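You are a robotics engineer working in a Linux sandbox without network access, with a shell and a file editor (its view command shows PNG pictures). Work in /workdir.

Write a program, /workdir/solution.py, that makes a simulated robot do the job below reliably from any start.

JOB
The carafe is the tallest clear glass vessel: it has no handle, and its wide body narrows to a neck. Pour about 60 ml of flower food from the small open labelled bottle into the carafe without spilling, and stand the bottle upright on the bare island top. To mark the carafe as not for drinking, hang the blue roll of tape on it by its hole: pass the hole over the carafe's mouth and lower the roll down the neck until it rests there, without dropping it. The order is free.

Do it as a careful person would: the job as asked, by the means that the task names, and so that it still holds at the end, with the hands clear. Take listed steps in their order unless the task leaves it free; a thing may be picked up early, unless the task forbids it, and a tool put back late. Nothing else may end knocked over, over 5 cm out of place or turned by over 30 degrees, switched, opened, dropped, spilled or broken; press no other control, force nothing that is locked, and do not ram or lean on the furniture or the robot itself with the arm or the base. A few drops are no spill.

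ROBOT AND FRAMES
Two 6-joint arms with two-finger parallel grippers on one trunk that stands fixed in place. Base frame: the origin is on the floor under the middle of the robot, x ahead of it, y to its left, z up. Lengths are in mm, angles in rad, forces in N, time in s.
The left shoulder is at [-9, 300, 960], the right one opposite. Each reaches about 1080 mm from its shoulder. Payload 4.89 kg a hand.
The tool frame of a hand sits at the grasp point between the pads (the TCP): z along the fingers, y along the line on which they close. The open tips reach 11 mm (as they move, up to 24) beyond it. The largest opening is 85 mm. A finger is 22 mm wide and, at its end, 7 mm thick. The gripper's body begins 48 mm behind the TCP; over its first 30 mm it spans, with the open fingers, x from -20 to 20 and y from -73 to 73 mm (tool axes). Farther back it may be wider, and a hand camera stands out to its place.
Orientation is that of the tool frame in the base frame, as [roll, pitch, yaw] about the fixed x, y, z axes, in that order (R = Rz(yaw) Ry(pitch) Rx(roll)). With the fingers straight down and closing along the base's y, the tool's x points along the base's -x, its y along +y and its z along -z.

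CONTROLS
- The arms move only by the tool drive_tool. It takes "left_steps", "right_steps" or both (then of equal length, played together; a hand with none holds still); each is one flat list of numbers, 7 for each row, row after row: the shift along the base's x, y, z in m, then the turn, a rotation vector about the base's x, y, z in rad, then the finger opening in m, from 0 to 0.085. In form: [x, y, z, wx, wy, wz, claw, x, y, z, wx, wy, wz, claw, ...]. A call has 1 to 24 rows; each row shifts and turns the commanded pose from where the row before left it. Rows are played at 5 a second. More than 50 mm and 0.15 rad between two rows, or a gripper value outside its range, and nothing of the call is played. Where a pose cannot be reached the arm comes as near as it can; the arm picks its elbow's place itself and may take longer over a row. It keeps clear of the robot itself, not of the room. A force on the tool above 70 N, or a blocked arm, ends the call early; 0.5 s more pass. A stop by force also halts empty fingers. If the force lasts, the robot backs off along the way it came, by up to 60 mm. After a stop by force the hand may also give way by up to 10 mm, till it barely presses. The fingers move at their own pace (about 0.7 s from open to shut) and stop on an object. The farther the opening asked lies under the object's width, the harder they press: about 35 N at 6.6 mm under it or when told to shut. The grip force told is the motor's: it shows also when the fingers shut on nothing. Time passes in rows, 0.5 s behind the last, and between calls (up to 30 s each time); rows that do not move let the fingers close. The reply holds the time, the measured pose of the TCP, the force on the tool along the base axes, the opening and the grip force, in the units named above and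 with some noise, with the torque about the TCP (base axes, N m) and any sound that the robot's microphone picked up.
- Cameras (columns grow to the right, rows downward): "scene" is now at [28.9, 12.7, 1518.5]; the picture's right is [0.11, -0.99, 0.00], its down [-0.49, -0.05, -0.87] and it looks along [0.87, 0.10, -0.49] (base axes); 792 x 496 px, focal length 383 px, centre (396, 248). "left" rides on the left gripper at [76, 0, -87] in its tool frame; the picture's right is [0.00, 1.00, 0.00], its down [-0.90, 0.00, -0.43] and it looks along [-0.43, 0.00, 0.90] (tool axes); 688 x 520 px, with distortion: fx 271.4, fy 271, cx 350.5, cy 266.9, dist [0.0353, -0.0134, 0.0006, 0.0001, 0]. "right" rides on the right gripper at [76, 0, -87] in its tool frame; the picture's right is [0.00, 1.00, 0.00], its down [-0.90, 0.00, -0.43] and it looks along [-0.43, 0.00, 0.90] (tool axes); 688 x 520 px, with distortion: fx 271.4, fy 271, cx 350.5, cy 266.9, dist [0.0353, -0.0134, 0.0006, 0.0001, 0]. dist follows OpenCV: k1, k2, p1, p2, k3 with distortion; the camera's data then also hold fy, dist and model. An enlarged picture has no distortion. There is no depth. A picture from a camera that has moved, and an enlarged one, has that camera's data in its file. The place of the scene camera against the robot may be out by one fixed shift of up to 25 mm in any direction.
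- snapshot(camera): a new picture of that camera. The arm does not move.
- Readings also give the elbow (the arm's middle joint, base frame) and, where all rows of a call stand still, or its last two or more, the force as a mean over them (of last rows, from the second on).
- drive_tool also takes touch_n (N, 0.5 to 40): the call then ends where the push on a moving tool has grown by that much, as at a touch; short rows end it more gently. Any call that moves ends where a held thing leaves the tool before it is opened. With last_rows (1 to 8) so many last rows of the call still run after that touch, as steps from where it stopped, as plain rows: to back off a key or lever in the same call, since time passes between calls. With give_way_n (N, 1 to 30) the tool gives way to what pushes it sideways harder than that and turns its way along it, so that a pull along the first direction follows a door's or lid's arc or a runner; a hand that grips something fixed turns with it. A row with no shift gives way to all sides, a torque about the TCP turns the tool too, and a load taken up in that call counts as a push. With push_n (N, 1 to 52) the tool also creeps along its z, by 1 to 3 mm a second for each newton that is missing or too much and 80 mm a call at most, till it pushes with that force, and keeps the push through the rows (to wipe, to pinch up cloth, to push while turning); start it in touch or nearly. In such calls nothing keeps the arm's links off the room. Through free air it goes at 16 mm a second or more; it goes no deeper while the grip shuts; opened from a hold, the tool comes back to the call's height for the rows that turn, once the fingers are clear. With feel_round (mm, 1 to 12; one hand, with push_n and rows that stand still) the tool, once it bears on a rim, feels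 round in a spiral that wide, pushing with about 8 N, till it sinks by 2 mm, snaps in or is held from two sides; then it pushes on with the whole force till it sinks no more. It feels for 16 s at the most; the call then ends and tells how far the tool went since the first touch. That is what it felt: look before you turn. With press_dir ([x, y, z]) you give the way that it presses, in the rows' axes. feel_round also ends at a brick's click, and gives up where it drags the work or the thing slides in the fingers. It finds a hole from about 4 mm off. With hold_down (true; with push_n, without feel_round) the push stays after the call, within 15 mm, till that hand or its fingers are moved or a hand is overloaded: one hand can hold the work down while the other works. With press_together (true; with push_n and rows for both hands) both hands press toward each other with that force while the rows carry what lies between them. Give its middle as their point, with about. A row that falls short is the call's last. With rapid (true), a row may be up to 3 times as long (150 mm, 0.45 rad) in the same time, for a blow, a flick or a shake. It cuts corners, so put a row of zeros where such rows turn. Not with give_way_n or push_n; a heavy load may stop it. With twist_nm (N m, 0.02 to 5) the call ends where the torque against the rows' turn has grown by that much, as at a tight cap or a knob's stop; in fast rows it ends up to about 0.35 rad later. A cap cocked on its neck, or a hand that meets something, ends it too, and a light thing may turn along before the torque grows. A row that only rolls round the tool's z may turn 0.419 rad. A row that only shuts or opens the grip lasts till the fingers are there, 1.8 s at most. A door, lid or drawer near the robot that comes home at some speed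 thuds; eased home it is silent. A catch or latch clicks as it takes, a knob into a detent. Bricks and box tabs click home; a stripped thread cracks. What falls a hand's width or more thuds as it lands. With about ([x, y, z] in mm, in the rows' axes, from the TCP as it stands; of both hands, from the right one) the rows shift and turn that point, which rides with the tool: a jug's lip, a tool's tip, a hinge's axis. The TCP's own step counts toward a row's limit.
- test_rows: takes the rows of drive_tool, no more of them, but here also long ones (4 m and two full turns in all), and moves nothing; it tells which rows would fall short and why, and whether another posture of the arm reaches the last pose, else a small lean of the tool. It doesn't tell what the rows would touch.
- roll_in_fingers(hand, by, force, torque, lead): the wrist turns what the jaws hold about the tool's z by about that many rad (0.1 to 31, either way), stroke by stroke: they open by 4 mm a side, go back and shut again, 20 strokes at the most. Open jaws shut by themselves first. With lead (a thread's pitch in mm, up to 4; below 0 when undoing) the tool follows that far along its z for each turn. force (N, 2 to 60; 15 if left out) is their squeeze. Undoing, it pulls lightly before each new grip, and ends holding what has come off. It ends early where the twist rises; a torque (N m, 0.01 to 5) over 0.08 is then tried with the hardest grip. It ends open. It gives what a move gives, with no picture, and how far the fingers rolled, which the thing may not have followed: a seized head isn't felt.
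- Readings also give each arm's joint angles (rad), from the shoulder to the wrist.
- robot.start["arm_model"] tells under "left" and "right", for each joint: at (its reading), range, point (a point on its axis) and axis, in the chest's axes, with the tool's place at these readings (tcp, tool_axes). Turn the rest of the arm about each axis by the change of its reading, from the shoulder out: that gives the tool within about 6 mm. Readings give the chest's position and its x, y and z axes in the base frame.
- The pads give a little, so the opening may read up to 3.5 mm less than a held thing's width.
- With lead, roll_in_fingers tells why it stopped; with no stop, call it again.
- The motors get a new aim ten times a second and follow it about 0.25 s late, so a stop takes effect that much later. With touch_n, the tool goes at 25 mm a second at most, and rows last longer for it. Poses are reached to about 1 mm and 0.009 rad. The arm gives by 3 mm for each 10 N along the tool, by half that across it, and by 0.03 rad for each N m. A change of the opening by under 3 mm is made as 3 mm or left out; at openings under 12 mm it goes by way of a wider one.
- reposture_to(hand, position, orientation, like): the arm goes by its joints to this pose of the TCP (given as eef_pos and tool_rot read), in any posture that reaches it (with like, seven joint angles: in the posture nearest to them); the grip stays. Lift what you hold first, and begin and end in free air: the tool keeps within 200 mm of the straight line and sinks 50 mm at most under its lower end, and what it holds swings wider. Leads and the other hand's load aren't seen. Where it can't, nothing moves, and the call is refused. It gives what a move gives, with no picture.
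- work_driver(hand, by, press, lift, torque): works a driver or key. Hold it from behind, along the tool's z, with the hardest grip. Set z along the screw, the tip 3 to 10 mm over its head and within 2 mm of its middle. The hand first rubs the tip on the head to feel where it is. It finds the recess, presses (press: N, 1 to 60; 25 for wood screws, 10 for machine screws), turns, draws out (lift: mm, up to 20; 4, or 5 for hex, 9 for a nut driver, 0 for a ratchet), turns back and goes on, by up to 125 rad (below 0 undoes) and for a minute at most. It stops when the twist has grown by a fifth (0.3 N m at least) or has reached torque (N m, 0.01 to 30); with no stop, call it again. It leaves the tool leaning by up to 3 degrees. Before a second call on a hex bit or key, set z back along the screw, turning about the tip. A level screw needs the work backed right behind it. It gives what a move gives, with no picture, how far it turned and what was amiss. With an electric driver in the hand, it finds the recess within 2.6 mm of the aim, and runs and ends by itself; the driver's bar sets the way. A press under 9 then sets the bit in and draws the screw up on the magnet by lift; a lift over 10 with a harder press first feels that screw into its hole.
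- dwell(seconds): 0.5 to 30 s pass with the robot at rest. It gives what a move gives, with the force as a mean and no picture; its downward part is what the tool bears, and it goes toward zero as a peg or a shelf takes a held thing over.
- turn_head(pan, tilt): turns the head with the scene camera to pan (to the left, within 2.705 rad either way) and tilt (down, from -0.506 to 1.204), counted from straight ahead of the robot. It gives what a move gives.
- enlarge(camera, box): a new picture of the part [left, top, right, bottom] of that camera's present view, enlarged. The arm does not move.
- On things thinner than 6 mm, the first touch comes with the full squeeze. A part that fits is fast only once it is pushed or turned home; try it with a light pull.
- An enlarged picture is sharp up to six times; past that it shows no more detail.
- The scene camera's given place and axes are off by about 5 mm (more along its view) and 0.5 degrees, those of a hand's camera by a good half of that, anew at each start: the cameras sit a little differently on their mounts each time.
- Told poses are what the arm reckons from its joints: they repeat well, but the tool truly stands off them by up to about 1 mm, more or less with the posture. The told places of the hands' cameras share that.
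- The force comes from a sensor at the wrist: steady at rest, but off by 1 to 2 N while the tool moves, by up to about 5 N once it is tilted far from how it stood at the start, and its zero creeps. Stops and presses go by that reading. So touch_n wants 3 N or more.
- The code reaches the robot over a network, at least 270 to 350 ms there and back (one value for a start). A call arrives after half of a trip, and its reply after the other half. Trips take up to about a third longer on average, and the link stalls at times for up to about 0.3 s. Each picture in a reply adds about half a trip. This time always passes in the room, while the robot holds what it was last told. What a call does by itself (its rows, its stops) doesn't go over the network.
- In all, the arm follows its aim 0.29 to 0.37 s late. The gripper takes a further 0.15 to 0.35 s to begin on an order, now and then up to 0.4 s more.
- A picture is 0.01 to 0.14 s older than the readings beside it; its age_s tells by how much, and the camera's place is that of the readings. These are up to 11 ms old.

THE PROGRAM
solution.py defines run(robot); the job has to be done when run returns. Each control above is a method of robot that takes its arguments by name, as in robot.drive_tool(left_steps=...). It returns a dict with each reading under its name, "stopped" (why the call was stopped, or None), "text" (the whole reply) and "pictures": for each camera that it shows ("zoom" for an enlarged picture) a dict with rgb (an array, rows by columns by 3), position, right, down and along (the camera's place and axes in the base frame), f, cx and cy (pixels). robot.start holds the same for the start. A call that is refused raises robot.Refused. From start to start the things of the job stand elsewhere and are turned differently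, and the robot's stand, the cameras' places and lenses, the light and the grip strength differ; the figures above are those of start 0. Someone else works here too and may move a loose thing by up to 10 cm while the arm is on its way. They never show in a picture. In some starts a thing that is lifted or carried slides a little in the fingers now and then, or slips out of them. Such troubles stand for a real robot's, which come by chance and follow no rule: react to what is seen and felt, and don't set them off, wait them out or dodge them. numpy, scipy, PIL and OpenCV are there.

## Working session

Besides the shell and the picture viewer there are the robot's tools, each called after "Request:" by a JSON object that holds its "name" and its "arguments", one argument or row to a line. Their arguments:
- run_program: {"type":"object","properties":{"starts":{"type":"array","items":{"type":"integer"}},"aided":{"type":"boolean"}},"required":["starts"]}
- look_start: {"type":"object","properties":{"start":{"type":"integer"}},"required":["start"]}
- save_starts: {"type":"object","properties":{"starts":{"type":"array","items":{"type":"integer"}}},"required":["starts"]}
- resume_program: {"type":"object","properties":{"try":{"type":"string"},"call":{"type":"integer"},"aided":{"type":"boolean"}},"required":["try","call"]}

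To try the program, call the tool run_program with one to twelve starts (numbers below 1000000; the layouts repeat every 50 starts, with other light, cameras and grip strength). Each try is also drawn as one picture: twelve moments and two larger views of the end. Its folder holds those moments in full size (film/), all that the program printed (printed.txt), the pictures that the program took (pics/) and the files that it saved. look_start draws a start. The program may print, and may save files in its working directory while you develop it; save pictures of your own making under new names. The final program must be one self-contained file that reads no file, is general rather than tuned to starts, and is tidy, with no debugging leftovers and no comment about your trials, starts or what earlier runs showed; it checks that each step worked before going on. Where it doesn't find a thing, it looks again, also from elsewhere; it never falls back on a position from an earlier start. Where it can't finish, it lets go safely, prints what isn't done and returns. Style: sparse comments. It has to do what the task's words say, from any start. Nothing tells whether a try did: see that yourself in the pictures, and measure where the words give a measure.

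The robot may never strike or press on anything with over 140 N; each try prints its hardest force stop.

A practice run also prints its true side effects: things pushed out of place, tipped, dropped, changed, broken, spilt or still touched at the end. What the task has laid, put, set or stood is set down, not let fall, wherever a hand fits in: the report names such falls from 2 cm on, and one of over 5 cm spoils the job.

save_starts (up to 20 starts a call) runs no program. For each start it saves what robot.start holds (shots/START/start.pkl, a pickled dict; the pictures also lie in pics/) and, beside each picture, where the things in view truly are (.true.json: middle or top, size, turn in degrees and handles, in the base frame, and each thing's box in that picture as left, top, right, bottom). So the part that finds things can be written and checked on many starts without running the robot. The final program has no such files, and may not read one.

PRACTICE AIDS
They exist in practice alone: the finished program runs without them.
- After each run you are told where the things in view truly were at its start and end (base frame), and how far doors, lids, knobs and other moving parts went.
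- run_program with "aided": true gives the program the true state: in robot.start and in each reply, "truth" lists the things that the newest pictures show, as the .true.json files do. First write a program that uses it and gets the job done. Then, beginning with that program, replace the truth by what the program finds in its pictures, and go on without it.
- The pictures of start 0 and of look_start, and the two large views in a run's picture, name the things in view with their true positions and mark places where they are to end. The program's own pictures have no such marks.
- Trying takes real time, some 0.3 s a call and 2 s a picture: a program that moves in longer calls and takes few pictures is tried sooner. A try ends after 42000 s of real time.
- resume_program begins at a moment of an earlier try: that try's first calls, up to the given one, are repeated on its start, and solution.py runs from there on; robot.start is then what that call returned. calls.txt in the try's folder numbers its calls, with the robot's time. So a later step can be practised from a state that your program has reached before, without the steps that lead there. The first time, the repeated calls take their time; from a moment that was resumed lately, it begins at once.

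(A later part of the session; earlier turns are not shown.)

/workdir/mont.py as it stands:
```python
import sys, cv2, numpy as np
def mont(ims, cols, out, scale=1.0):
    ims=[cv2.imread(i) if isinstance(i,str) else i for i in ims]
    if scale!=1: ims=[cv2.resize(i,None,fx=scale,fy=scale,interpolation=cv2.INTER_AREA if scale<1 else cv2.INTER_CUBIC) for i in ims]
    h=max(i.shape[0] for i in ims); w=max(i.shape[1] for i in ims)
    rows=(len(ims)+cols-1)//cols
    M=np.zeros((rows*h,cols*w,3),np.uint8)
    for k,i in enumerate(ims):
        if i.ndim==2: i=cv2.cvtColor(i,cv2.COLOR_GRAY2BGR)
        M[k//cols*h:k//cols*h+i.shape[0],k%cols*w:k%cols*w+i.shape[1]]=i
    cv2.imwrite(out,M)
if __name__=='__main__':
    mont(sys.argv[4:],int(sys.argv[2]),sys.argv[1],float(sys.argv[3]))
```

View /workdir/v/a.png

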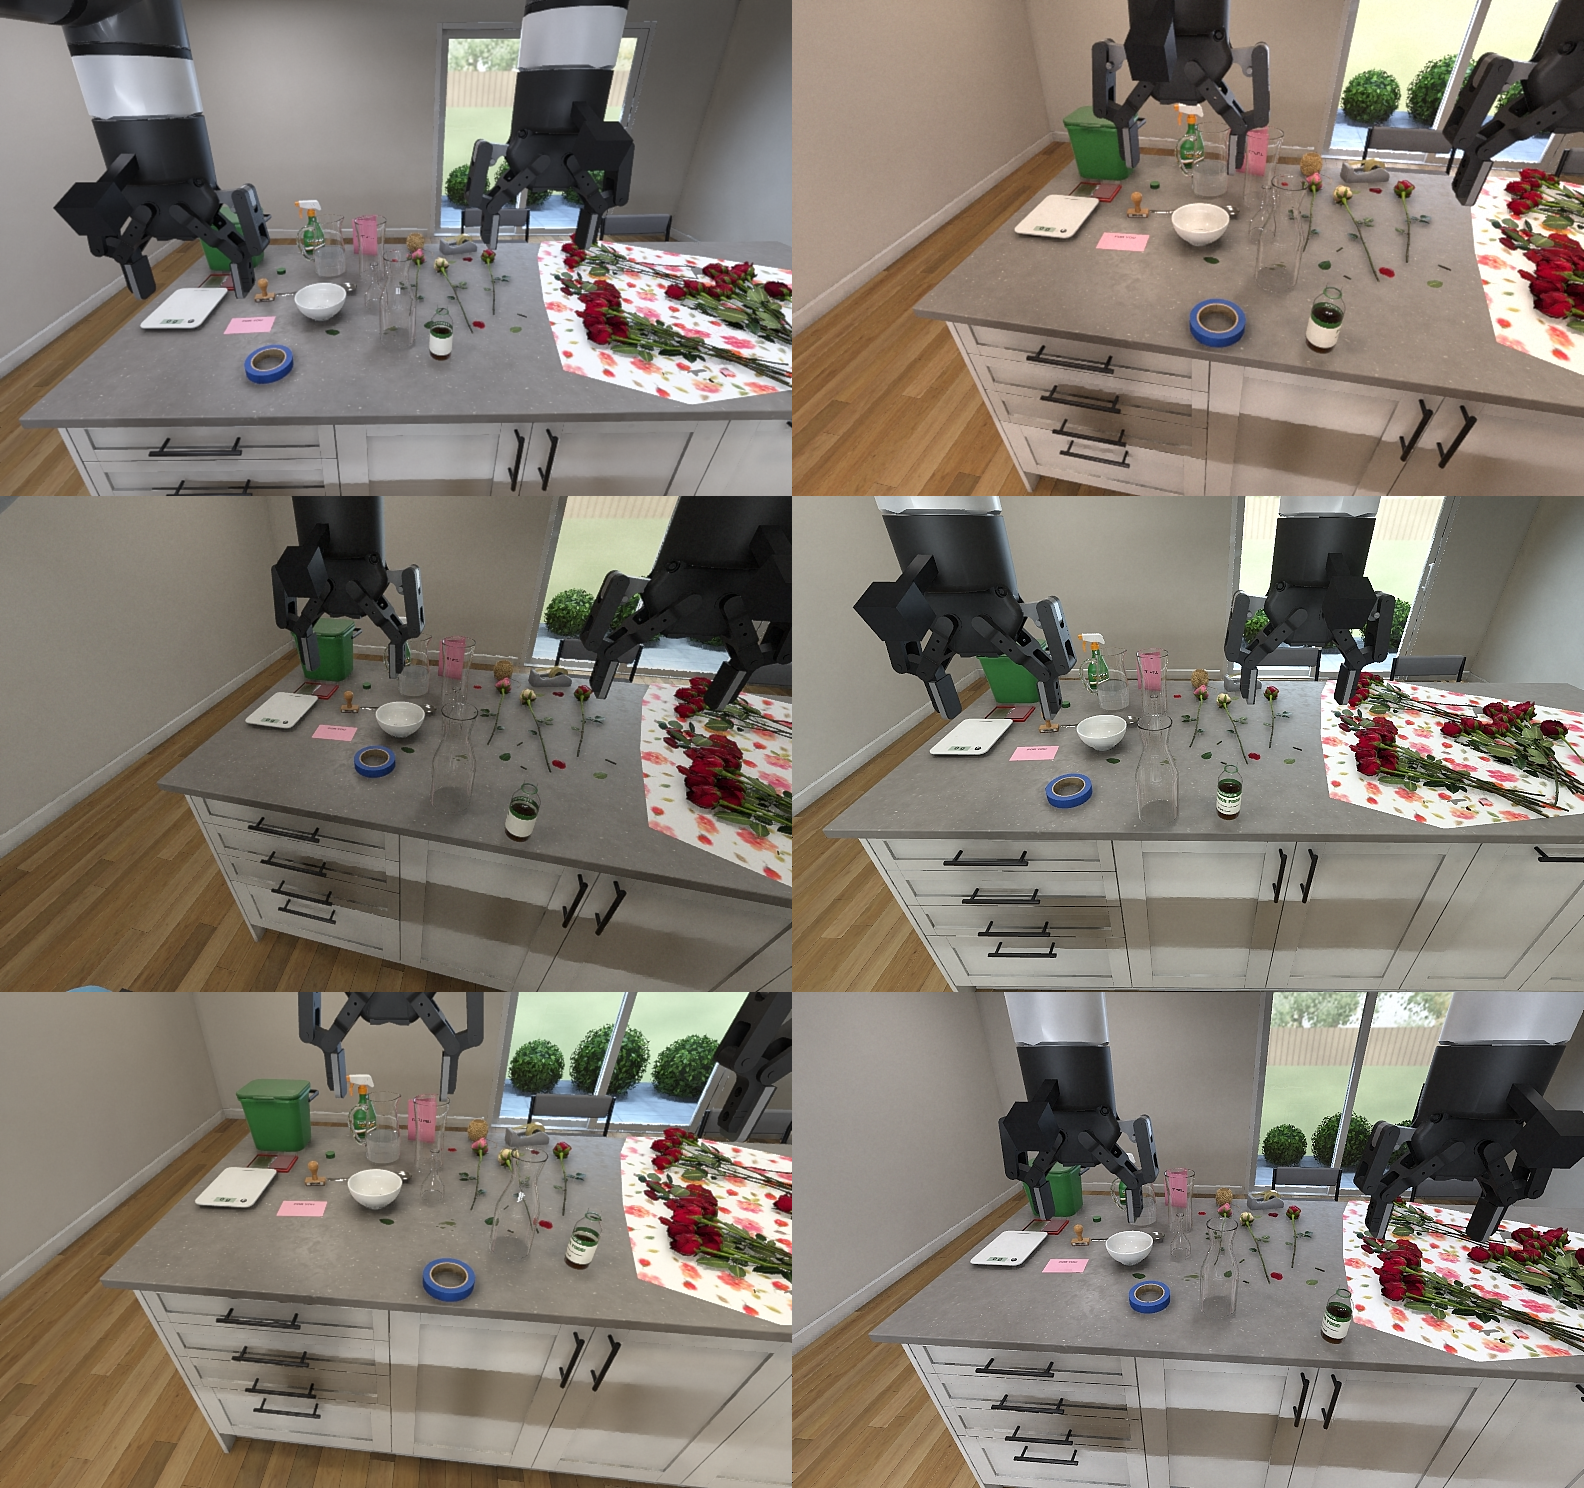

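View /workdir/v/b.png

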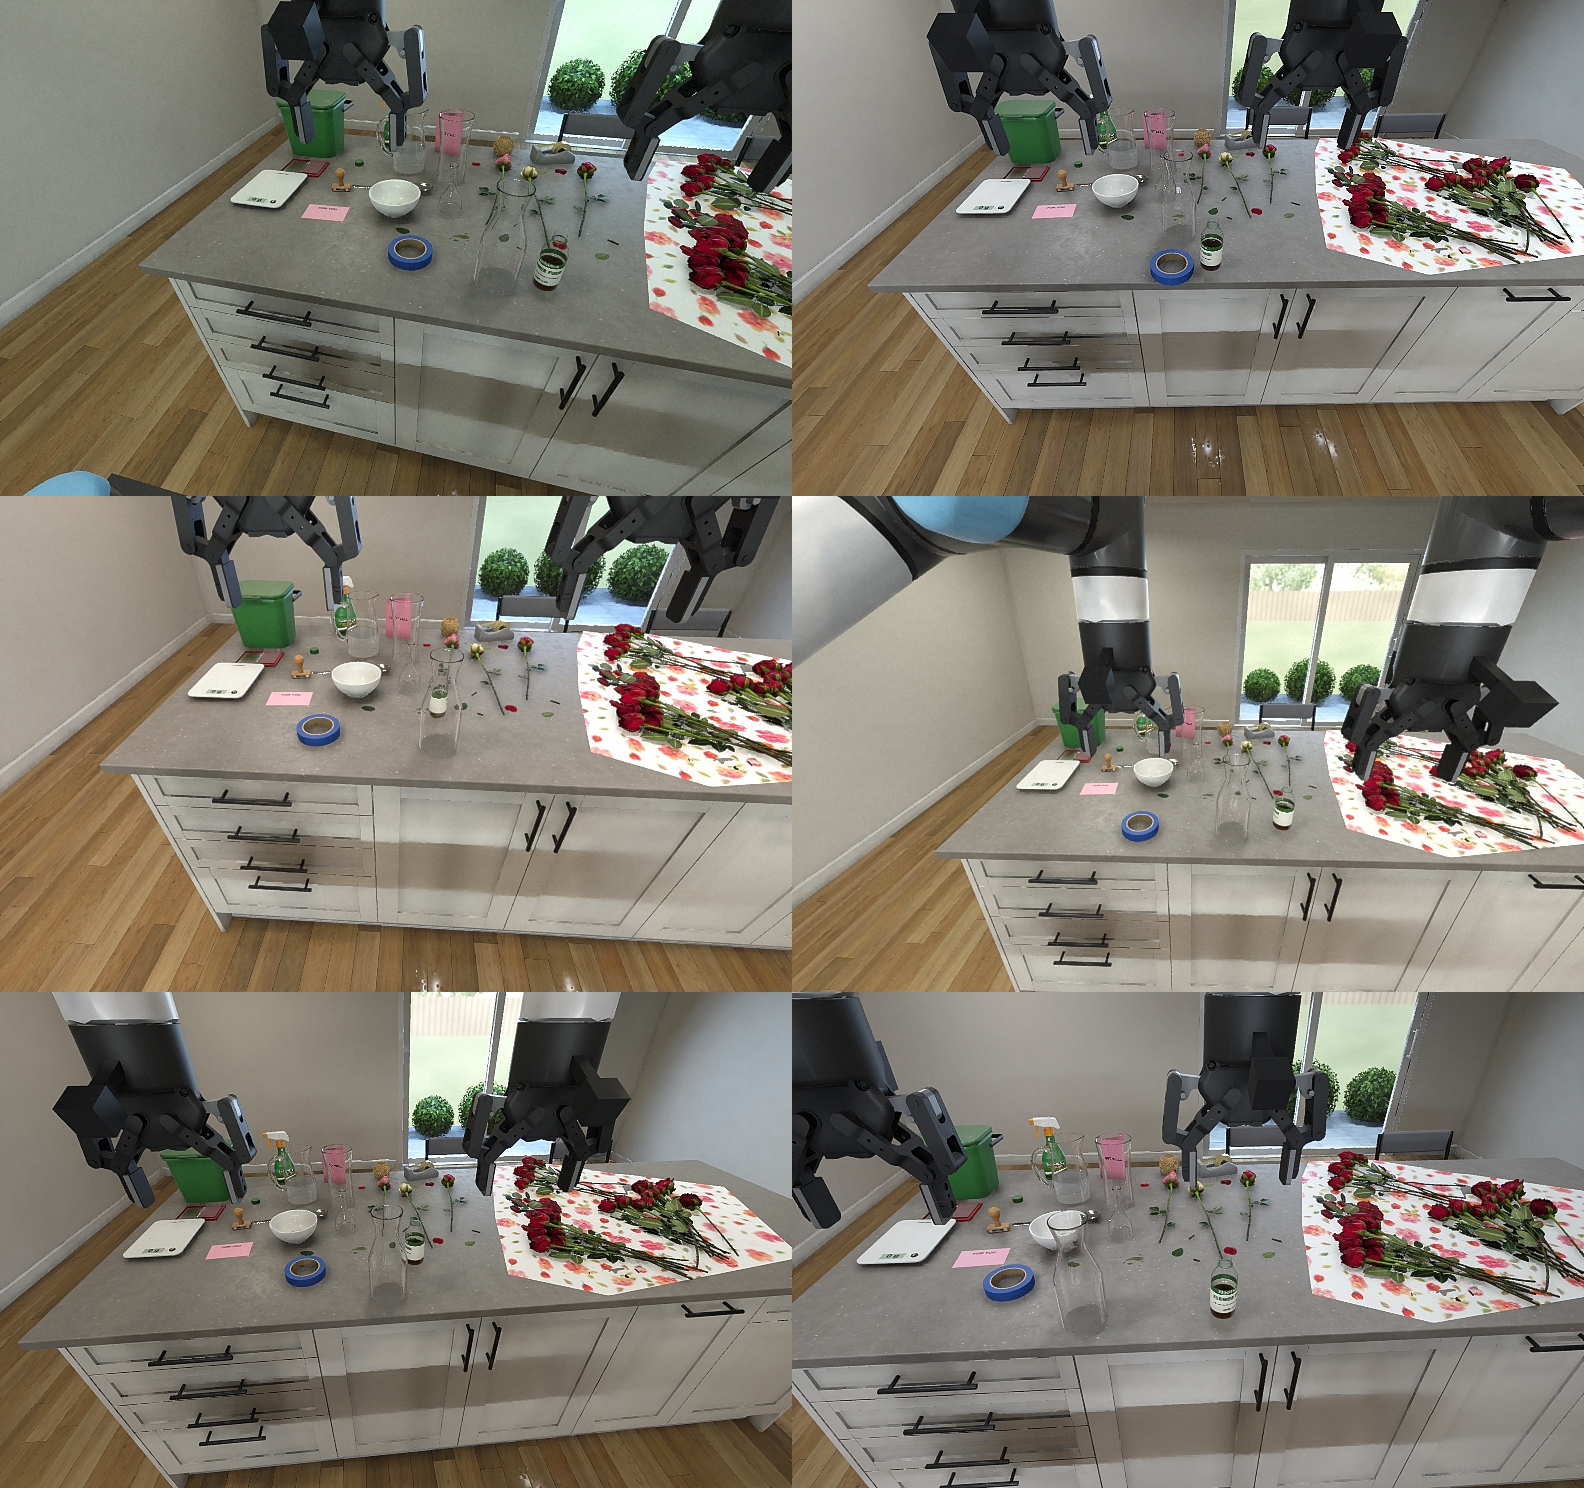

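```bash
cd /workdir; python3 -c "
import json,pickle,numpy as np
for i in range(40):
    t={}
    for c in ['scene','left','right']:
        for x in json.load(open(f'shots/{i}/pics/000_{c}.true.json'))['things']: t[x['name']]=x
    s=pickle.load(open(f'shots/{i}/start.pkl','rb'))
    b=np.array(t['bottle of flower food']['centre'][:2]);c=np.array(t['carafe']['centre'][:2]);m=np.array(t['masking tape']['centre'][:2]);I=t['island top']['top']
    p=s['pictures']['scene']
    print(i,'B',b,'C',c,'T',m,'I',I,'dBC %d dCT %d dBT %d'%(np.linalg.norm(b-c),np.linalg.norm(m-c),np.linalg.norm(b-m)),t['carafe']['size'][::2],t['bottle of flower food']['size'][::2],t['masking tape']['size'][::2],p['f'],p['position'],s['head pan, tilt'],s['left_eef_pos'],s['right_eef_pos'], s['pictures']['left']['f'])
" | sed 's/\.0//g'
```

```text
0 B [ 775. -363.] C [ 713. -127.] T [763. 125.] I [1060, 150, 900] dBC 244 dCT 256 dBT 488 [98, 250] [56, 148] [112, 25] 383.2 [  28.9   12.7 1518.5] [0.11, 0.513] [379.5, 81.6, 1360.8] [317.9, -221.9, 1361.5] 271.4
1 B [ 790. -105.] C [859.   3.] T [750. 319.] I [1060, 200, 900] dBC 128 dCT 334 dBT 425 [98, 250] [56, 148] [112, 25] 370.7 [ 3.2800e+01 -6000e-01  1.5311e+03] [-005, 0.407] [331.5, 201.9, 1360.7] [365.6, -130.3, 1392.9] 271.4
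2 B [ 609. -109.] C [793. -22.] T [619.  92.] I [1010, 150, 900] dBC 203 dCT 208 dBT 201 [98, 250] [56, 148] [112, 25] 403.7 [  23.7   21.5 1508.4] [0.194, 0.602] [372.8, 107.4, 1360.5] [349.9, -168, 1361.3] 271.4
3 B [ 592. -113.] C [660.  41.] T [753. 260.] I [1010, 200, 900] dBC 168 dCT 237 dBT 406 [98, 250] [56, 148] [112, 25] 350.3 [  22.3   27.2 1508. ] [0.246, 0.606] [359.8, 144.8, 1360.8] [359.6, -143.8, 1361.2] 271.4
4 B [715. -81.] C [712.  85.] T [785. 319.] I [1110, 250, 900] dBC 166 dCT 245 dBT 406 [98, 250] [56, 148] [112, 25] 373.2 [2.8500e+01 3000e-01 1.5155e+03] [002, 0.541] [339.2, 188.3, 1360.8] [376.4, -93.6, 1360.8] 271.4
5 B [ 768. -324.] C [ 805. -175.] T [669. -28.] I [1060, 150, 900] dBC 153 dCT 200 dBT 312 [98, 250] [56, 148] [112, 25] 397 [  22.4   12.4 1502.2] [0.113, 0.658] [383.7, 57.9, 1402.1] [309.7, -233.6, 1405.4] 271.4
6 B [ 673. -278.] C [761.  -4.] T [779. 183.] I [1060, 250, 900] dBC 287 dCT 187 dBT 473 [98, 250] [56, 148] [112, 25] 346.2 [  29.5    8.4 1519.5] [073, 0.506] [358.1, 149.3, 1360.9] [341.7, -184.4, 1360.8] 271.4
7 B [ 706. -181.] C [692. -69.] T [737. 144.] I [1010, 200, 900] dBC 112 dCT 217 dBT 326 [98, 250] [56, 148] [112, 25] 366 [  19.6   24.7 1501. ] [0.23, 0.67] [361.8, 139.4, 1361.1] [350.8, -165.5, 1360.8] 271.4
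8 B [664. -62.] C [799.  21.] T [646.  40.] I [1060, 200, 900] dBC 158 dCT 154 dBT 103 [98, 250] [56, 148] [112, 25] 326.8 [  20.6   -1.7 1497.4] [-016, 0.703] [356.3, 153.6, 1360.2] [368.8, -120.3, 1361.5] 271.4
9 B [ 634. -338.] C [726.  12.] T [731. 194.] I [1060, 150, 900] dBC 361 dCT 182 dBT 540 [98, 250] [56, 148] [112, 25] 348.3 [  20.4    9.8 1497.8] [093, 0.7] [359.1, 147.5, 1361.1] [363.6, -137, 1388.6] 271.4
10 B [ 653. -367.] C [ 641. -225.] T [746.  53.] I [1010, 150, 900] dBC 142 dCT 297 dBT 430 [98, 250] [56, 148] [112, 25] 390.5 [  24.2   17.3 1507.9] [0.155, 0.607] [385.9, 40.3, 1360.5] [334, -336.4, 1417] 271.4
11 B [ 648. -290.] C [718. -76.] T [619. 203.] I [1010, 200, 900] dBC 225 dCT 296 dBT 493 [98, 250] [56, 148] [112, 25] 390.7 [  24.8   20.7 1510.7] [0.185, 0.583] [365.3, 129.6, 1360.8] [356.1, -155, 1383.6] 271.4
12 B [925. -62.] C [777. -62.] T [810. 253.] I [1110, 150, 900] dBC 148 dCT 316 dBT 335 [98, 250] [56, 148] [112, 25] 374.6 [  22.2    6.  1500.7] [056, 0.672] [365.1, 131.7, 1390.2] [349.7, -167.7, 1393.5] 271.4
13 B [ 788. -250.] C [751. -90.] T [760. 187.] I [1110, 150, 900] dBC 164 dCT 277 dBT 437 [98, 250] [56, 148] [112, 25] 303.2 [  32.2    2.4 1528.7] [021, 0.428] [372.7, 107.7, 1360.7] [324, -213.2, 1360.3] 271.4
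14 B [ 820. -140.] C [678. -52.] T [787. 176.] I [1060, 200, 900] dBC 167 dCT 252 dBT 317 [98, 250] [56, 148] [112, 25] 340.2 [  26.4   -9.2 1510.7] [-082, 0.583] [347, 172.9, 1361.2] [340.5, -186.8, 1360.8] 271.4
15 B [ 757. -351.] C [716. -97.] T [729. 165.] I [1110, 200, 900] dBC 257 dCT 262 dBT 516 [98, 250] [56, 148] [112, 25] 390.3 [  19.8  -24.7 1501.5] [-0.229, 0.665] [381.8, 68.7, 1360.2] [351.8, -163.5, 1360.8] 271.4
16 B [ 629. -389.] C [ 783. -170.] T [751.  92.] I [1060, 150, 900] dBC 267 dCT 263 dBT 496 [98, 250] [56, 148] [112, 25] 351.9 [  25.5   18.  1511.3] [0.161, 0.578] [378.3, 85.5, 1361] [318.8, -221.5, 1360.6] 271.4
17 B [ 725. -164.] C [764. -41.] T [812. 160.] I [1110, 200, 900] dBC 129 dCT 206 dBT 335 [98, 250] [56, 148] [112, 25] 384.1 [  31.2   13.1 1527.2] [0.112, 0.44] [362.6, 138.4, 1360.8] [357.1, -152.4, 1360.7] 271.4
18 B [ 682. -129.] C [675. 170.] T [803. 368.] I [1060, 250, 900] dBC 299 dCT 235 dBT 511 [98, 250] [56, 148] [112, 25] 405.7 [  27.    -7.1 1511.9] [-063, 0.571] [319.5, 219.5, 1360.7] [378.3, -84.1, 1360.9] 271.4
19 B [ 858. -139.] C [708. -43.] T [801. 231.] I [1110, 200, 900] dBC 178 dCT 289 dBT 374 [98, 250] [56, 148] [112, 25] 310.9 [  22.   -33.1 1511.4] [-0.297, 0.576] [344.7, 177.7, 1408.8] [356.6, -152.9, 1360.5] 271.4
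20 B [ 766. -192.] C [ 627. -138.] T [741. 183.] I [1010, 150, 900] dBC 149 dCT 340 dBT 375 [98, 250] [56, 148] [112, 25] 384.9 [  20.    15.5 1498.3] [0.145, 0.695] [378.3, 86.7, 1360.7] [351.6, -164.9, 1360.7] 271.4
21 B [ 760. -143.] C [680. -21.] T [755. 222.] I [1010, 200, 900] dBC 145 dCT 254 dBT 365 [98, 250] [56, 148] [112, 25] 319.1 [  16.2    9.2 1490.6] [089, 0.768] [367.6, 123.7, 1360.8] [365.3, -130.4, 1361.2] 271.4
22 B [ 691. -192.] C [788. 100.] T [797. 260.] I [1060, 200, 900] dBC 307 dCT 160 dBT 464 [98, 250] [56, 148] [112, 25] 338.3 [  24.1  -10.4 1505.5] [-094, 0.628] [323.2, 215.1, 1396.6] [374.5, -100.7, 1389.2] 271.4
23 B [ 819. -255.] C [825.  35.] T [698. 270.] I [1060, 200, 900] dBC 290 dCT 267 dBT 538 [98, 250] [56, 148] [112, 25] 359.6 [  28.1   13.  1516.5] [0.113, 0.531] [342.2, 183.7, 1360.9] [354, -157.3, 1360.7] 271.4
24 B [ 859. -162.] C [724. -82.] T [811. 121.] I [1110, 200, 900] dBC 156 dCT 220 dBT 287 [98, 250] [56, 148] [112, 25] 350.3 [  26.   -28.7 1519. ] [-0.251, 0.51] [356.5, 153.5, 1409.3] [344.1, -179.5, 1360.8] 271.4
25 B [ 616. -226.] C [721. -79.] T [594. 175.] I [1010, 200, 900] dBC 180 dCT 283 dBT 401 [98, 250] [56, 148] [112, 25] 333.3 [  24.7   26.3 1513.4] [0.234, 0.559] [369.3, 119.8, 1360.8] [350.3, -165.4, 1411.3] 271.4
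26 B [ 812. -191.] C [658. -83.] T [664. 239.] I [1060, 250, 900] dBC 188 dCT 322 dBT 454 [98, 250] [56, 148] [112, 25] 354.7 [  26.7  -17.1 1513.9] [-0.15, 0.553] [375.5, 98, 1360.9] [337.5, -192.6, 1360.5] 271.4
27 B [ 626. -156.] C [639. -16.] T [704. 287.] I [1010, 200, 900] dBC 140 dCT 309 dBT 449 [98, 250] [56, 148] [112, 25] 300.1 [  14.8   19.9 1490.9] [0.195, 0.766] [340.5, 186.3, 1361.3] [359.2, -147.5, 1361] 271.4
28 B [ 757. -306.] C [695. -64.] T [778. 126.] I [1060, 150, 900] dBC 249 dCT 207 dBT 432 [98, 250] [56, 148] [112, 25] 317.6 [  30.7    3.5 1522.6] [03, 0.478] [362.5, 139.7, 1361] [347.6, -171.5, 1360.7] 271.4
29 B [711. -29.] C [803.  86.] T [608. 236.] I [1010, 200, 900] dBC 147 dCT 246 dBT 284 [98, 250] [56, 148] [112, 25] 365.2 [  17.8   23.9 1497.3] [0.227, 0.703] [351, 165.8, 1361.1] [375, -101.7, 1405.2] 271.4
30 B [ 787. -305.] C [723.   1.] T [686. 269.] I [1060, 200, 900] dBC 312 dCT 270 dBT 582 [98, 250] [56, 148] [112, 25] 380.2 [  21.6  -19.3 1502.9] [-0.176, 0.653] [358.9, 147.5, 1361] [355.7, -156, 1388.4] 271.4
31 B [ 753. -330.] C [708.  50.] T [682. 183.] I [1060, 200, 900] dBC 382 dCT 135 dBT 517 [98, 250] [56, 148] [112, 25] 353 [  23.4   14.8 1505.1] [0.134, 0.632] [369.1, 119.7, 1360.6] [354.7, -157.2, 1360.9] 271.4
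32 B [ 756. -226.] C [717. -44.] T [664. 148.] I [1010, 200, 900] dBC 186 dCT 199 dBT 385 [98, 250] [56, 148] [112, 25] 303.9 [  30.5   13.5 1525. ] [0.115, 0.459] [353.7, 159.7, 1360.6] [333.1, -198.8, 1393.8] 271.4
33 B [ 709. -292.] C [655. -51.] T [781. 165.] I [1060, 200, 900] dBC 246 dCT 250 dBT 462 [98, 250] [56, 148] [112, 25] 355 [  20.3  -34.3 1508. ] [-0.312, 0.607] [356.6, 152.9, 1361.1] [344.8, -178.2, 1385.7] 271.4
34 B [ 589. -294.] C [603.  85.] T [727. 248.] I [1010, 200, 900] dBC 379 dCT 204 dBT 559 [98, 250] [56, 148] [112, 25] 309.7 [  14.4    9.4 1487.8] [093, 0.796] [348.7, 171.3, 1399.3] [356, -153.9, 1361.4] 271.4
35 B [ 774. -361.] C [ 617. -192.] T [654. 144.] I [1010, 200, 900] dBC 230 dCT 338 dBT 519 [98, 250] [56, 148] [112, 25] 326 [  23.7   19.8 1507.5] [0.178, 0.611] [381.3, 70.2, 1361.4] [332.8, -199.4, 1412.4] 271.4
36 B [ 667. -160.] C [ 778. -205.] T [764.  61.] I [1060, 150, 900] dBC 119 dCT 266 dBT 241 [98, 250] [56, 148] [112, 25] 365 [  18.6   16.5 1496. ] [0.157, 0.716] [380.4, 75.5, 1360.9] [332, -201.4, 1360.8] 271.4
37 B [ 832. -263.] C [805. -52.] T [673. 163.] I [1060, 200, 900] dBC 212 dCT 252 dBT 454 [98, 250] [56, 148] [112, 25] 308 [  13.5  -30.4 1493. ] [-0.297, 0.745] [374.6, 101.1, 1391.6] [332.5, -199.5, 1361] 271.4
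38 B [ 603. -320.] C [641. -43.] T [666. 148.] I [1010, 200, 900] dBC 279 dCT 192 dBT 472 [98, 250] [56, 148] [112, 25] 393.6 [  27.8   16.7 1516.7] [0.145, 0.529] [357, 152.2, 1360.8] [326.5, -210, 1360.5] 271.4
39 B [ 803. -229.] C [725.  63.] T [769. 221.] I [1060, 250, 900] dBC 302 dCT 164 dBT 451 [98, 250] [56, 148] [112, 25] 295.5 [  21.1  -19.4 1501.7] [-0.18, 0.663] [337.3, 192.6, 1361] [371.6, -113.3, 1399.9] 271.4
```

```bash
cd /workdir; cat > solution.py <<'E'
import numpy as np, pickle
def run(robot):
    s=robot.start
    print(s.get('truth'))
    p=s['pictures']['scene']
    for box in ([440,225,560,360],[550,262,630,342],[340,275,420,345],[0,0,792,496],[300,150,640,380]):
        r=robot.enlarge(camera='scene',box=box)
        z=r['pictures']['zoom']
        print({k:(v if k!='rgb' else v.shape) for k,v in z.items()}, r['text'], list(r.keys()), list(r['pictures']))
    r=robot.enlarge(camera='left',box=[200,280,420,450])
    z=r['pictures']['zoom']
    print({k:(v if k!='rgb' else v.shape) for k,v in z.items()}, r['text'])
    r=robot.test_rows(left_steps=[0,0.3,0,0,0,0,0.085],right_steps=[0,-0.3,0,0,0,0,0.085])
    print(r)
    r=robot.drive_tool(left_steps=[0,0.04,0,0,0,0,0.085]*6,right_steps=[0,-0.04,0,0,0,0,0.085]*6)
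    print(r['text'],list(r['pictures']), list(r.keys()))
    r=robot.dwell(seconds=2)
    print(r['text'],list(r['pictures']), list(r.keys()))
    r=robot.turn_head(pan=-0.1,tilt=0.6)
    print(r['text'],list(r['pictures']), list(r.keys()))
    r=robot.snapshot(camera='scene')
    print(r['text'],list(r['pictures']), list(r.keys()))
E
```

```text
(no output)
```

Request:
{"name": "run_program", "arguments": {
  "starts": [0],
  "aided": true
}}

```text
start 0: the program ran to its end; ended at 11 s after 11 calls; force stops 0; side effects: none; picture: runs/003_start0/film.png
truly, at the start (base frame, mm): bottle of flower food middle [775.0, -363.0, 974.0], turned 138.0 degrees; carafe middle [713.0, -127.0, 1025.0], turned -1.0 degrees; island top top [1060.0, 150.0, 900.0], turned -90.0 degrees; masking tape middle [763.0, 125.0, 912.0], turned 167.0 degrees
truly, at the end (base frame, mm): bottle of flower food middle [775.0, -363.0, 974.0], turned 138.0 degrees; carafe middle [713.0, -127.0, 1025.0], turned -1.0 degrees; island top top [1060.0, 150.0, 900.0], turned -90.0 degrees; masking tape middle [763.0, 125.0, 912.0], turned 167.0 degrees
an, tilt', 'truth', 'pictures']
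clock: 8.5
left_eef_pos: [379.1, 321.8, 1360.8]
left_tool_rot: [-3.141, 0.0, 3.141]
left_contact_force: [-0.4, -0.5, -0.4]
left_mean force: [-0.31, -0.41, -0.15]
left_torque: [0.06, -0.05, 0.01]
left_grip_width: 85.1
left_finger_force: 0.1
left_joint angles: [-0.115, -0.262, 0.0, 1.199, 0.935, 1.571, -0.115]
left_elbow: [-48.0, 400.0, 1371.0]
right_eef_pos: [317.6, -462.1, 1361.4]
right_tool_rot: [-3.141, 0.001, -3.141]
right_contact_force: [-0.2, -0.1, 0.1]
right_mean force: [-0.32, 0.01, 0.01]
right_torque: [0.0, 0.0, -0.01]
right_grip_width: 85.1
right_finger_force: 0.1
right_joint angles: [-0.703, -0.421, 0.0, 1.283, 0.862, 1.569, -0.702]
right_elbow: [-68.1, -301.9, 1348.0]
chest position: [0.0, -0.0, 960.0]
chest axes: [[1.0, 0.0, 0.0], [0.0, 1.0, 0.0], [0.0, 0.0, 1.0]]
head pan, tilt: [0.11, 0.513] [] ['stopped', 'text', 'clock', 'left_eef_pos', 'left_tool_rot', 'left_contact_force', 'left_mean force', 'left_torque', 'left_grip_width', 'left_finger_force', 'left_joint angles', 'left_elbow', 'right_eef_pos', 'right_tool_rot', 'right_contact_force', 'right_mean force', 'right_torque', 'right_grip_width', 'right_finger_force', 'right_joint angles', 'right_elbow', 'chest position', 'chest axes', 'head pan, tilt', 'truth', 'pictures']
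clock: 10.0
left_eef_pos: [379.1, 321.8, 1360.8]
left_tool_rot: [-3.141, 0.0, 3.141]
left_contact_force: [-0.4, -0.6, -0.2]
left_torque: [0.08, -0.05, 0.0]
left_grip_width: 85.1
left_finger_force: 0.0
left_joint angles: [-0.115, -0.262, 0.0, 1.199, 0.935, 1.571, -0.115]
left_elbow: [-48.0, 400.0, 1371.0]
right_eef_pos: [317.6, -462.1, 1361.4]
right_tool_rot: [-3.141, 0.001, -3.141]
right_contact_force: [-0.1, 0.0, 0.2]
right_torque: [-0.01, 0.01, -0.02]
right_grip_width: 85.1
right_finger_force: 0.0
right_joint angles: [-0.703, -0.421, 0.0, 1.283, 0.862, 1.569, -0.702]
right_elbow: [-68.1, -301.9, 1348.0]
chest position: [0.0, -0.0, 960.0]
chest axes: [[1.0, 0.0, 0.0], [0.0, 1.0, 0.0], [0.0, 0.0, 1.0]]
head pan, tilt: [-0.098, 0.599] [] ['stopped', 'text', 'clock', 'left_eef_pos', 'left_tool_rot', 'left_contact_force', 'left_torque', 'left_grip_width', 'left_finger_force', 'left_joint angles', 'left_elbow', 'right_eef_pos', 'right_tool_rot', 'right_contact_force', 'right_torque', 'right_grip_width', 'right_finger_force', 'right_joint angles', 'right_elbow', 'chest position', 'chest axes', 'head pan, tilt', 'truth', 'pictures']
taken ['scene'] ['stopped', 'text', 'taken', 'truth', 'pictures']
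```

```bash
cd /workdir; ls runs/003_start0 runs/003_start0/*/; cat runs/003_start0/calls.txt; head -c 7000 runs/003_start0/printed.txt
```

```text
runs/003_start0:
calls.txt
film
film.png
pics
printed.txt
solution.py

runs/003_start0/film/:
00_0s.png
01_0s.png
02_6s.png
03_6s.png
04_6s.png
05_6s.png
06_10s.png
07_10s.png
08_10s.png
09_10s.png
10_11s.png
11_11s.png

runs/003_start0/pics/:
000_left.json
000_left.png
000_right.json
000_right.png
000_scene.json
000_scene.png
001_zoom.json
001_zoom.png
002_zoom.json
002_zoom.png
003_zoom.json
003_zoom.png
004_zoom.json
004_zoom.png
005_zoom.json
005_zoom.png
006_zoom.json
006_zoom.png
012_scene.json
012_scene.png
1 0.2 s enlarge
2 0.8 s enlarge
3 1.3 s enlarge
4 1.8 s enlarge
5 2.4 s enlarge
6 2.9 s enlarge
7 3.5 s test_rows
8 5.7 s drive_tool
9 8.5 s dwell
10 10.0 s turn_head
11 10.4 s snapshot
[{'name': 'bottle of flower food', 'centre': [775.0, -363.0, 974.0], 'size': [56.0, 56.0, 148.0], 'yaw': 138.0, 'tilt': 0, 'foot_top_z': [900.0, 1048.0]}, {'name': 'carafe', 'centre': [713.0, -127.0, 1025.0], 'size': [98.0, 98.0, 250.0], 'yaw': -1.0, 'tilt': 0, 'foot_top_z': [900.0, 1150.0]}, {'name': 'island top', 'top': [1060.0, 150.0, 900.0], 'size': [1140.0, 880.0], 'yaw': -90.0}, {'name': 'masking tape', 'centre': [763.0, 125.0, 912.0], 'size': [112.0, 112.0, 25.0], 'yaw': 167.0, 'tilt': 0, 'foot_top_z': [900.0, 925.0]}]
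{'position': array([  28.9,   12.7, 1518.5]), 'right': array([ 0.1094, -0.994 ,  0.    ]), 'down': array([-0.4882, -0.0537, -0.8711]), 'along': array([ 0.8659,  0.0953, -0.4911]), 'f': 1408.1, 'cx': 13.9, 'cy': 84.5, 'age_s': 0.026, 'rgb': (496, 792, 3)} 3.67 times; it has an f, cx and cy of its own ['stopped', 'text', '3.67 times; it has an f, cx and cy of its own', 'truth', 'pictures'] ['zoom']
{'position': array([  28.9,   12.7, 1518.5]), 'right': array([ 0.1094, -0.994 ,  0.    ]), 'down': array([-0.4882, -0.0537, -0.8711]), 'along': array([ 0.8659,  0.0953, -0.4911]), 'f': 2376.1, 'cx': -806.8, 'cy': -86.8, 'age_s': 0.034, 'rgb': (496, 792, 3)} 6.20 times; it has an f, cx and cy of its own ['stopped', 'text', '6.20 times; it has an f, cx and cy of its own', 'truth', 'pictures'] ['zoom']
{'position': array([  28.9,   12.7, 1518.5]), 'right': array([ 0.1094, -0.994 ,  0.    ]), 'down': array([-0.4882, -0.0537, -0.8711]), 'along': array([ 0.8659,  0.0953, -0.4911]), 'f': 2715.6, 'cx': 509.4, 'cy': -191.3, 'age_s': 0.043, 'rgb': (496, 792, 3)} 7.09 times; it has an f, cx and cy of its own ['stopped', 'text', '7.09 times; it has an f, cx and cy of its own', 'truth', 'pictures'] ['zoom']
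{'position': array([  28.9,   12.7, 1518.5]), 'right': array([ 0.1094, -0.994 ,  0.    ]), 'down': array([-0.4882, -0.0537, -0.8711]), 'along': array([ 0.8659,  0.0953, -0.4911]), 'f': 383.2, 'cx': 396.0, 'cy': 248.0, 'age_s': 0.041, 'rgb': (496, 792, 3)} 1.00 times; it has an f, cx and cy of its own ['stopped', 'text', '1.00 times; it has an f, cx and cy of its own', 'truth', 'pictures'] ['zoom']
{'position': array([  28.9,   12.7, 1518.5]), 'right': array([ 0.1094, -0.994 ,  0.    ]), 'down': array([-0.4882, -0.0537, -0.8711]), 'along': array([ 0.8659,  0.0953, -0.4911]), 'f': 826.5, 'cx': 236.4, 'cy': 211.3, 'age_s': 0.027, 'rgb': (496, 792, 3)} 2.16 times; it has an f, cx and cy of its own ['stopped', 'text', '2.16 times; it has an f, cx and cy of its own', 'truth', 'pictures'] ['zoom']
{'position': array([ 303. ,   82. , 1448.2]), 'right': array([-2.2e-03,  1.0e+00,  4.0e-04]), 'down': array([0.9028, 0.0019, 0.4301]), 'along': array([ 0.4301,  0.0013, -0.9028]), 'f': 834.8, 'cx': 466.6, 'cy': -39.9, 'age_s': 0.036, 'rgb': (516, 688, 3)} 3.08 times; it has an f, cx and cy of its own
{'stopped': None, 'text': 'every row is in reach', 'every row is in reach': '', 'truth': [{'name': 'bottle of flower food', 'centre': [775.0, -363.0, 974.0], 'size': [56.0, 56.0, 148.0], 'yaw': 138.0, 'tilt': 0, 'foot_top_z': [900.0, 1048.0]}, {'name': 'carafe', 'centre': [713.0, -127.0, 1025.0], 'size': [98.0, 98.0, 250.0], 'yaw': -1.0, 'tilt': 0, 'foot_top_z': [900.0, 1150.0]}, {'name': 'island top', 'top': [1060.0, 150.0, 900.0], 'size': [1140.0, 880.0], 'yaw': -90.0}, {'name': 'masking tape', 'centre': [763.0, 125.0, 912.0], 'size': [112.0, 112.0, 25.0], 'yaw': 167.0, 'tilt': 0, 'foot_top_z': [900.0, 925.0]}], 'pictures': {}}
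clock: 5.7
left_eef_pos: [379.0, 321.1, 1360.8]
left_tool_rot: [-3.138, 0.0, -3.142]
left_contact_force: [-0.2, -0.1, -0.1]
left_torque: [0.02, -0.04, 0.0]
left_grip_width: 85.1
left_finger_force: 0.0
left_joint angles: [-0.115, -0.262, 0.0, 1.199, 0.937, 1.567, -0.115]
left_elbow: [-49.0, 400.0, 1370.0]
right_eef_pos: [317.6, -461.8, 1361.6]
right_tool_rot: [3.138, 0.003, -3.141]
right_contact_force: [-0.8, -0.5, -0.3]
right_torque: [0.05, -0.08, -0.01]
right_grip_width: 85.1
right_finger_force: 0.0
right_joint angles: [-0.707, -0.421, 0.0, 1.281, 0.86, 1.566, -0.705]
right_elbow: [-68.1, -301.9, 1348.0]
left joints allow a turn about the tool's z of: [2.793, -3.142]
right joints allow a turn about the tool's z of: [3.665, -2.269]
chest position: [0.0, -0.0, 960.0]
chest axes: [[1.0, 0.0, 0.0], [0.0, 1.0, 0.0], [0.0, 0.0, 1.0]]
head pan, tilt: [0.11, 0.513] [] ['stopped', 'text', 'clock', 'left_eef_pos', 'left_tool_rot', 'left_contact_force', 'left_torque', 'left_grip_width', 'left_finger_force', 'left_joint angles', 'left_elbow', 'right_eef_pos', 'right_tool_rot', 'right_contact_force', 'right_torque', 'right_grip_width', 'right_finger_force', 'right_joint angles', 'right_elbow', "left joints allow a turn about the tool's z of", "right joints allow a turn about the tool's z of", 'chest position', 'chest axes', 'head pan, tilt', 'truth', 'pictures']
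clock: 8.5
left_eef_pos: [379.1, 321.8, 1360.8]
left_tool_rot: [-3.141, 0.0, 3.141]
left_contact_force: [-0.4, -0.5, -0.4]
left_mean force: [-0.31, -0.41, -0.15]
left_torque: [0.06, -0.05, 0.01]
left_grip_width: 85.1
left_finger_force: 0.1
left_joint angles: [-0.115, -0.262, 0.0, 1.199, 0.935, 1.571, -0.115]
left_elbow: [-48.0, 400.0, 1371.0]
right_eef_pos: [317.6, -462.1, 1361.4]
right_tool_rot: [-3.141, 0.001, -3.141]
right_contact_force: [-0.2, -0.1, 0.1]
right_mean force: [-0.32, 0.01, 0.01]
right_torque: [0.0, 0.0, -0.01]
right_grip_width: 85.1
right_finger_force: 0.1
right_joint angles: [-0.703, -0.421, 0.0, 1.283, 0.862, 1.569, -0.702]
right_elbow: [-68.1, -301.9, 1348.0]
chest position: [0.0, -0.0, 960.0]
chest axes: [[1.0, 0.0, 0.0], [0.0, 1.0, 0.0], [0.0, 0.0, 1.0]]
head pan, tilt: [0.11, 0.513] [] ['stopped', 'text', 'clock', 'left_eef_pos', 'left_tool_rot', 'left_contact_force', 'left_mean force', 'left_torque', 'left_grip_width', 'left_finger_force', 'left_joint angles', 'left_elbow', 'right_eef_pos', 'right_tool_rot', 'right_contact_force', 'right_mean force', 'right_torque', 'right_grip_width', 'right_finger_force', 'right_joint angles', 'right_elbow', 'chest position', 'chest axes', 'head pan, tilt', 'truth', 'pictures']
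clock: 10.0
left_eef_pos: [379.1, 321.8, 1360.8]
left_tool_rot: [-3.141, 0.0, 3.141]
left_contact_force: [-0.4, -0.6, -0.2]
left_torque: [0.08, -0.05, 0.0]
left_grip_width: 85.1
left_finger_force: 0.0
left_joint angles: [-0.115, -0.262, 0.0, 1.199, 0.935, 1.571, -0.115]
left_elbow: [-48.0, 400.0, 1371.0]
right_eef_pos: [317.6, -462.1, 1361.4]
right_tool_rot: [-3.141, 0.001, -3.141]
right_contact_force: [-0.1, 0.0, 0.2]
right_torque: [-0.01, 0.01, -0.02]
right_grip_width: 85.1
right_finger_force: 0.0
right_joint angles: [-0.703, -0.421, 0.0, 1.283, 0.862, 1.569, -0.702]
right_elbow: [-68.1, -301.9, 1348.0]
chest position: [0.0, -0.0, 960.0]
chest axes: [[1.0, 0.0, 0.0], [0.0, 1.0, 0.0], [0.0, 0.0, 1.0]]
head pan, tilt: [-0.098, 0.599] [] ['stopped', 'text', 'clock', 'left_eef_pos', 'left_tool_rot', 'left_contact_force', 'left_torque', 'left_grip_width', 'left_finger_force', 'lef
```

```bash
cd /workdir; python3 mont.py v/a.png 2 1 runs/003_start0/pics/00{1,2,3}_zoom.png runs/003_start0/pics/012_scene.png
```

```text
(no output)
```

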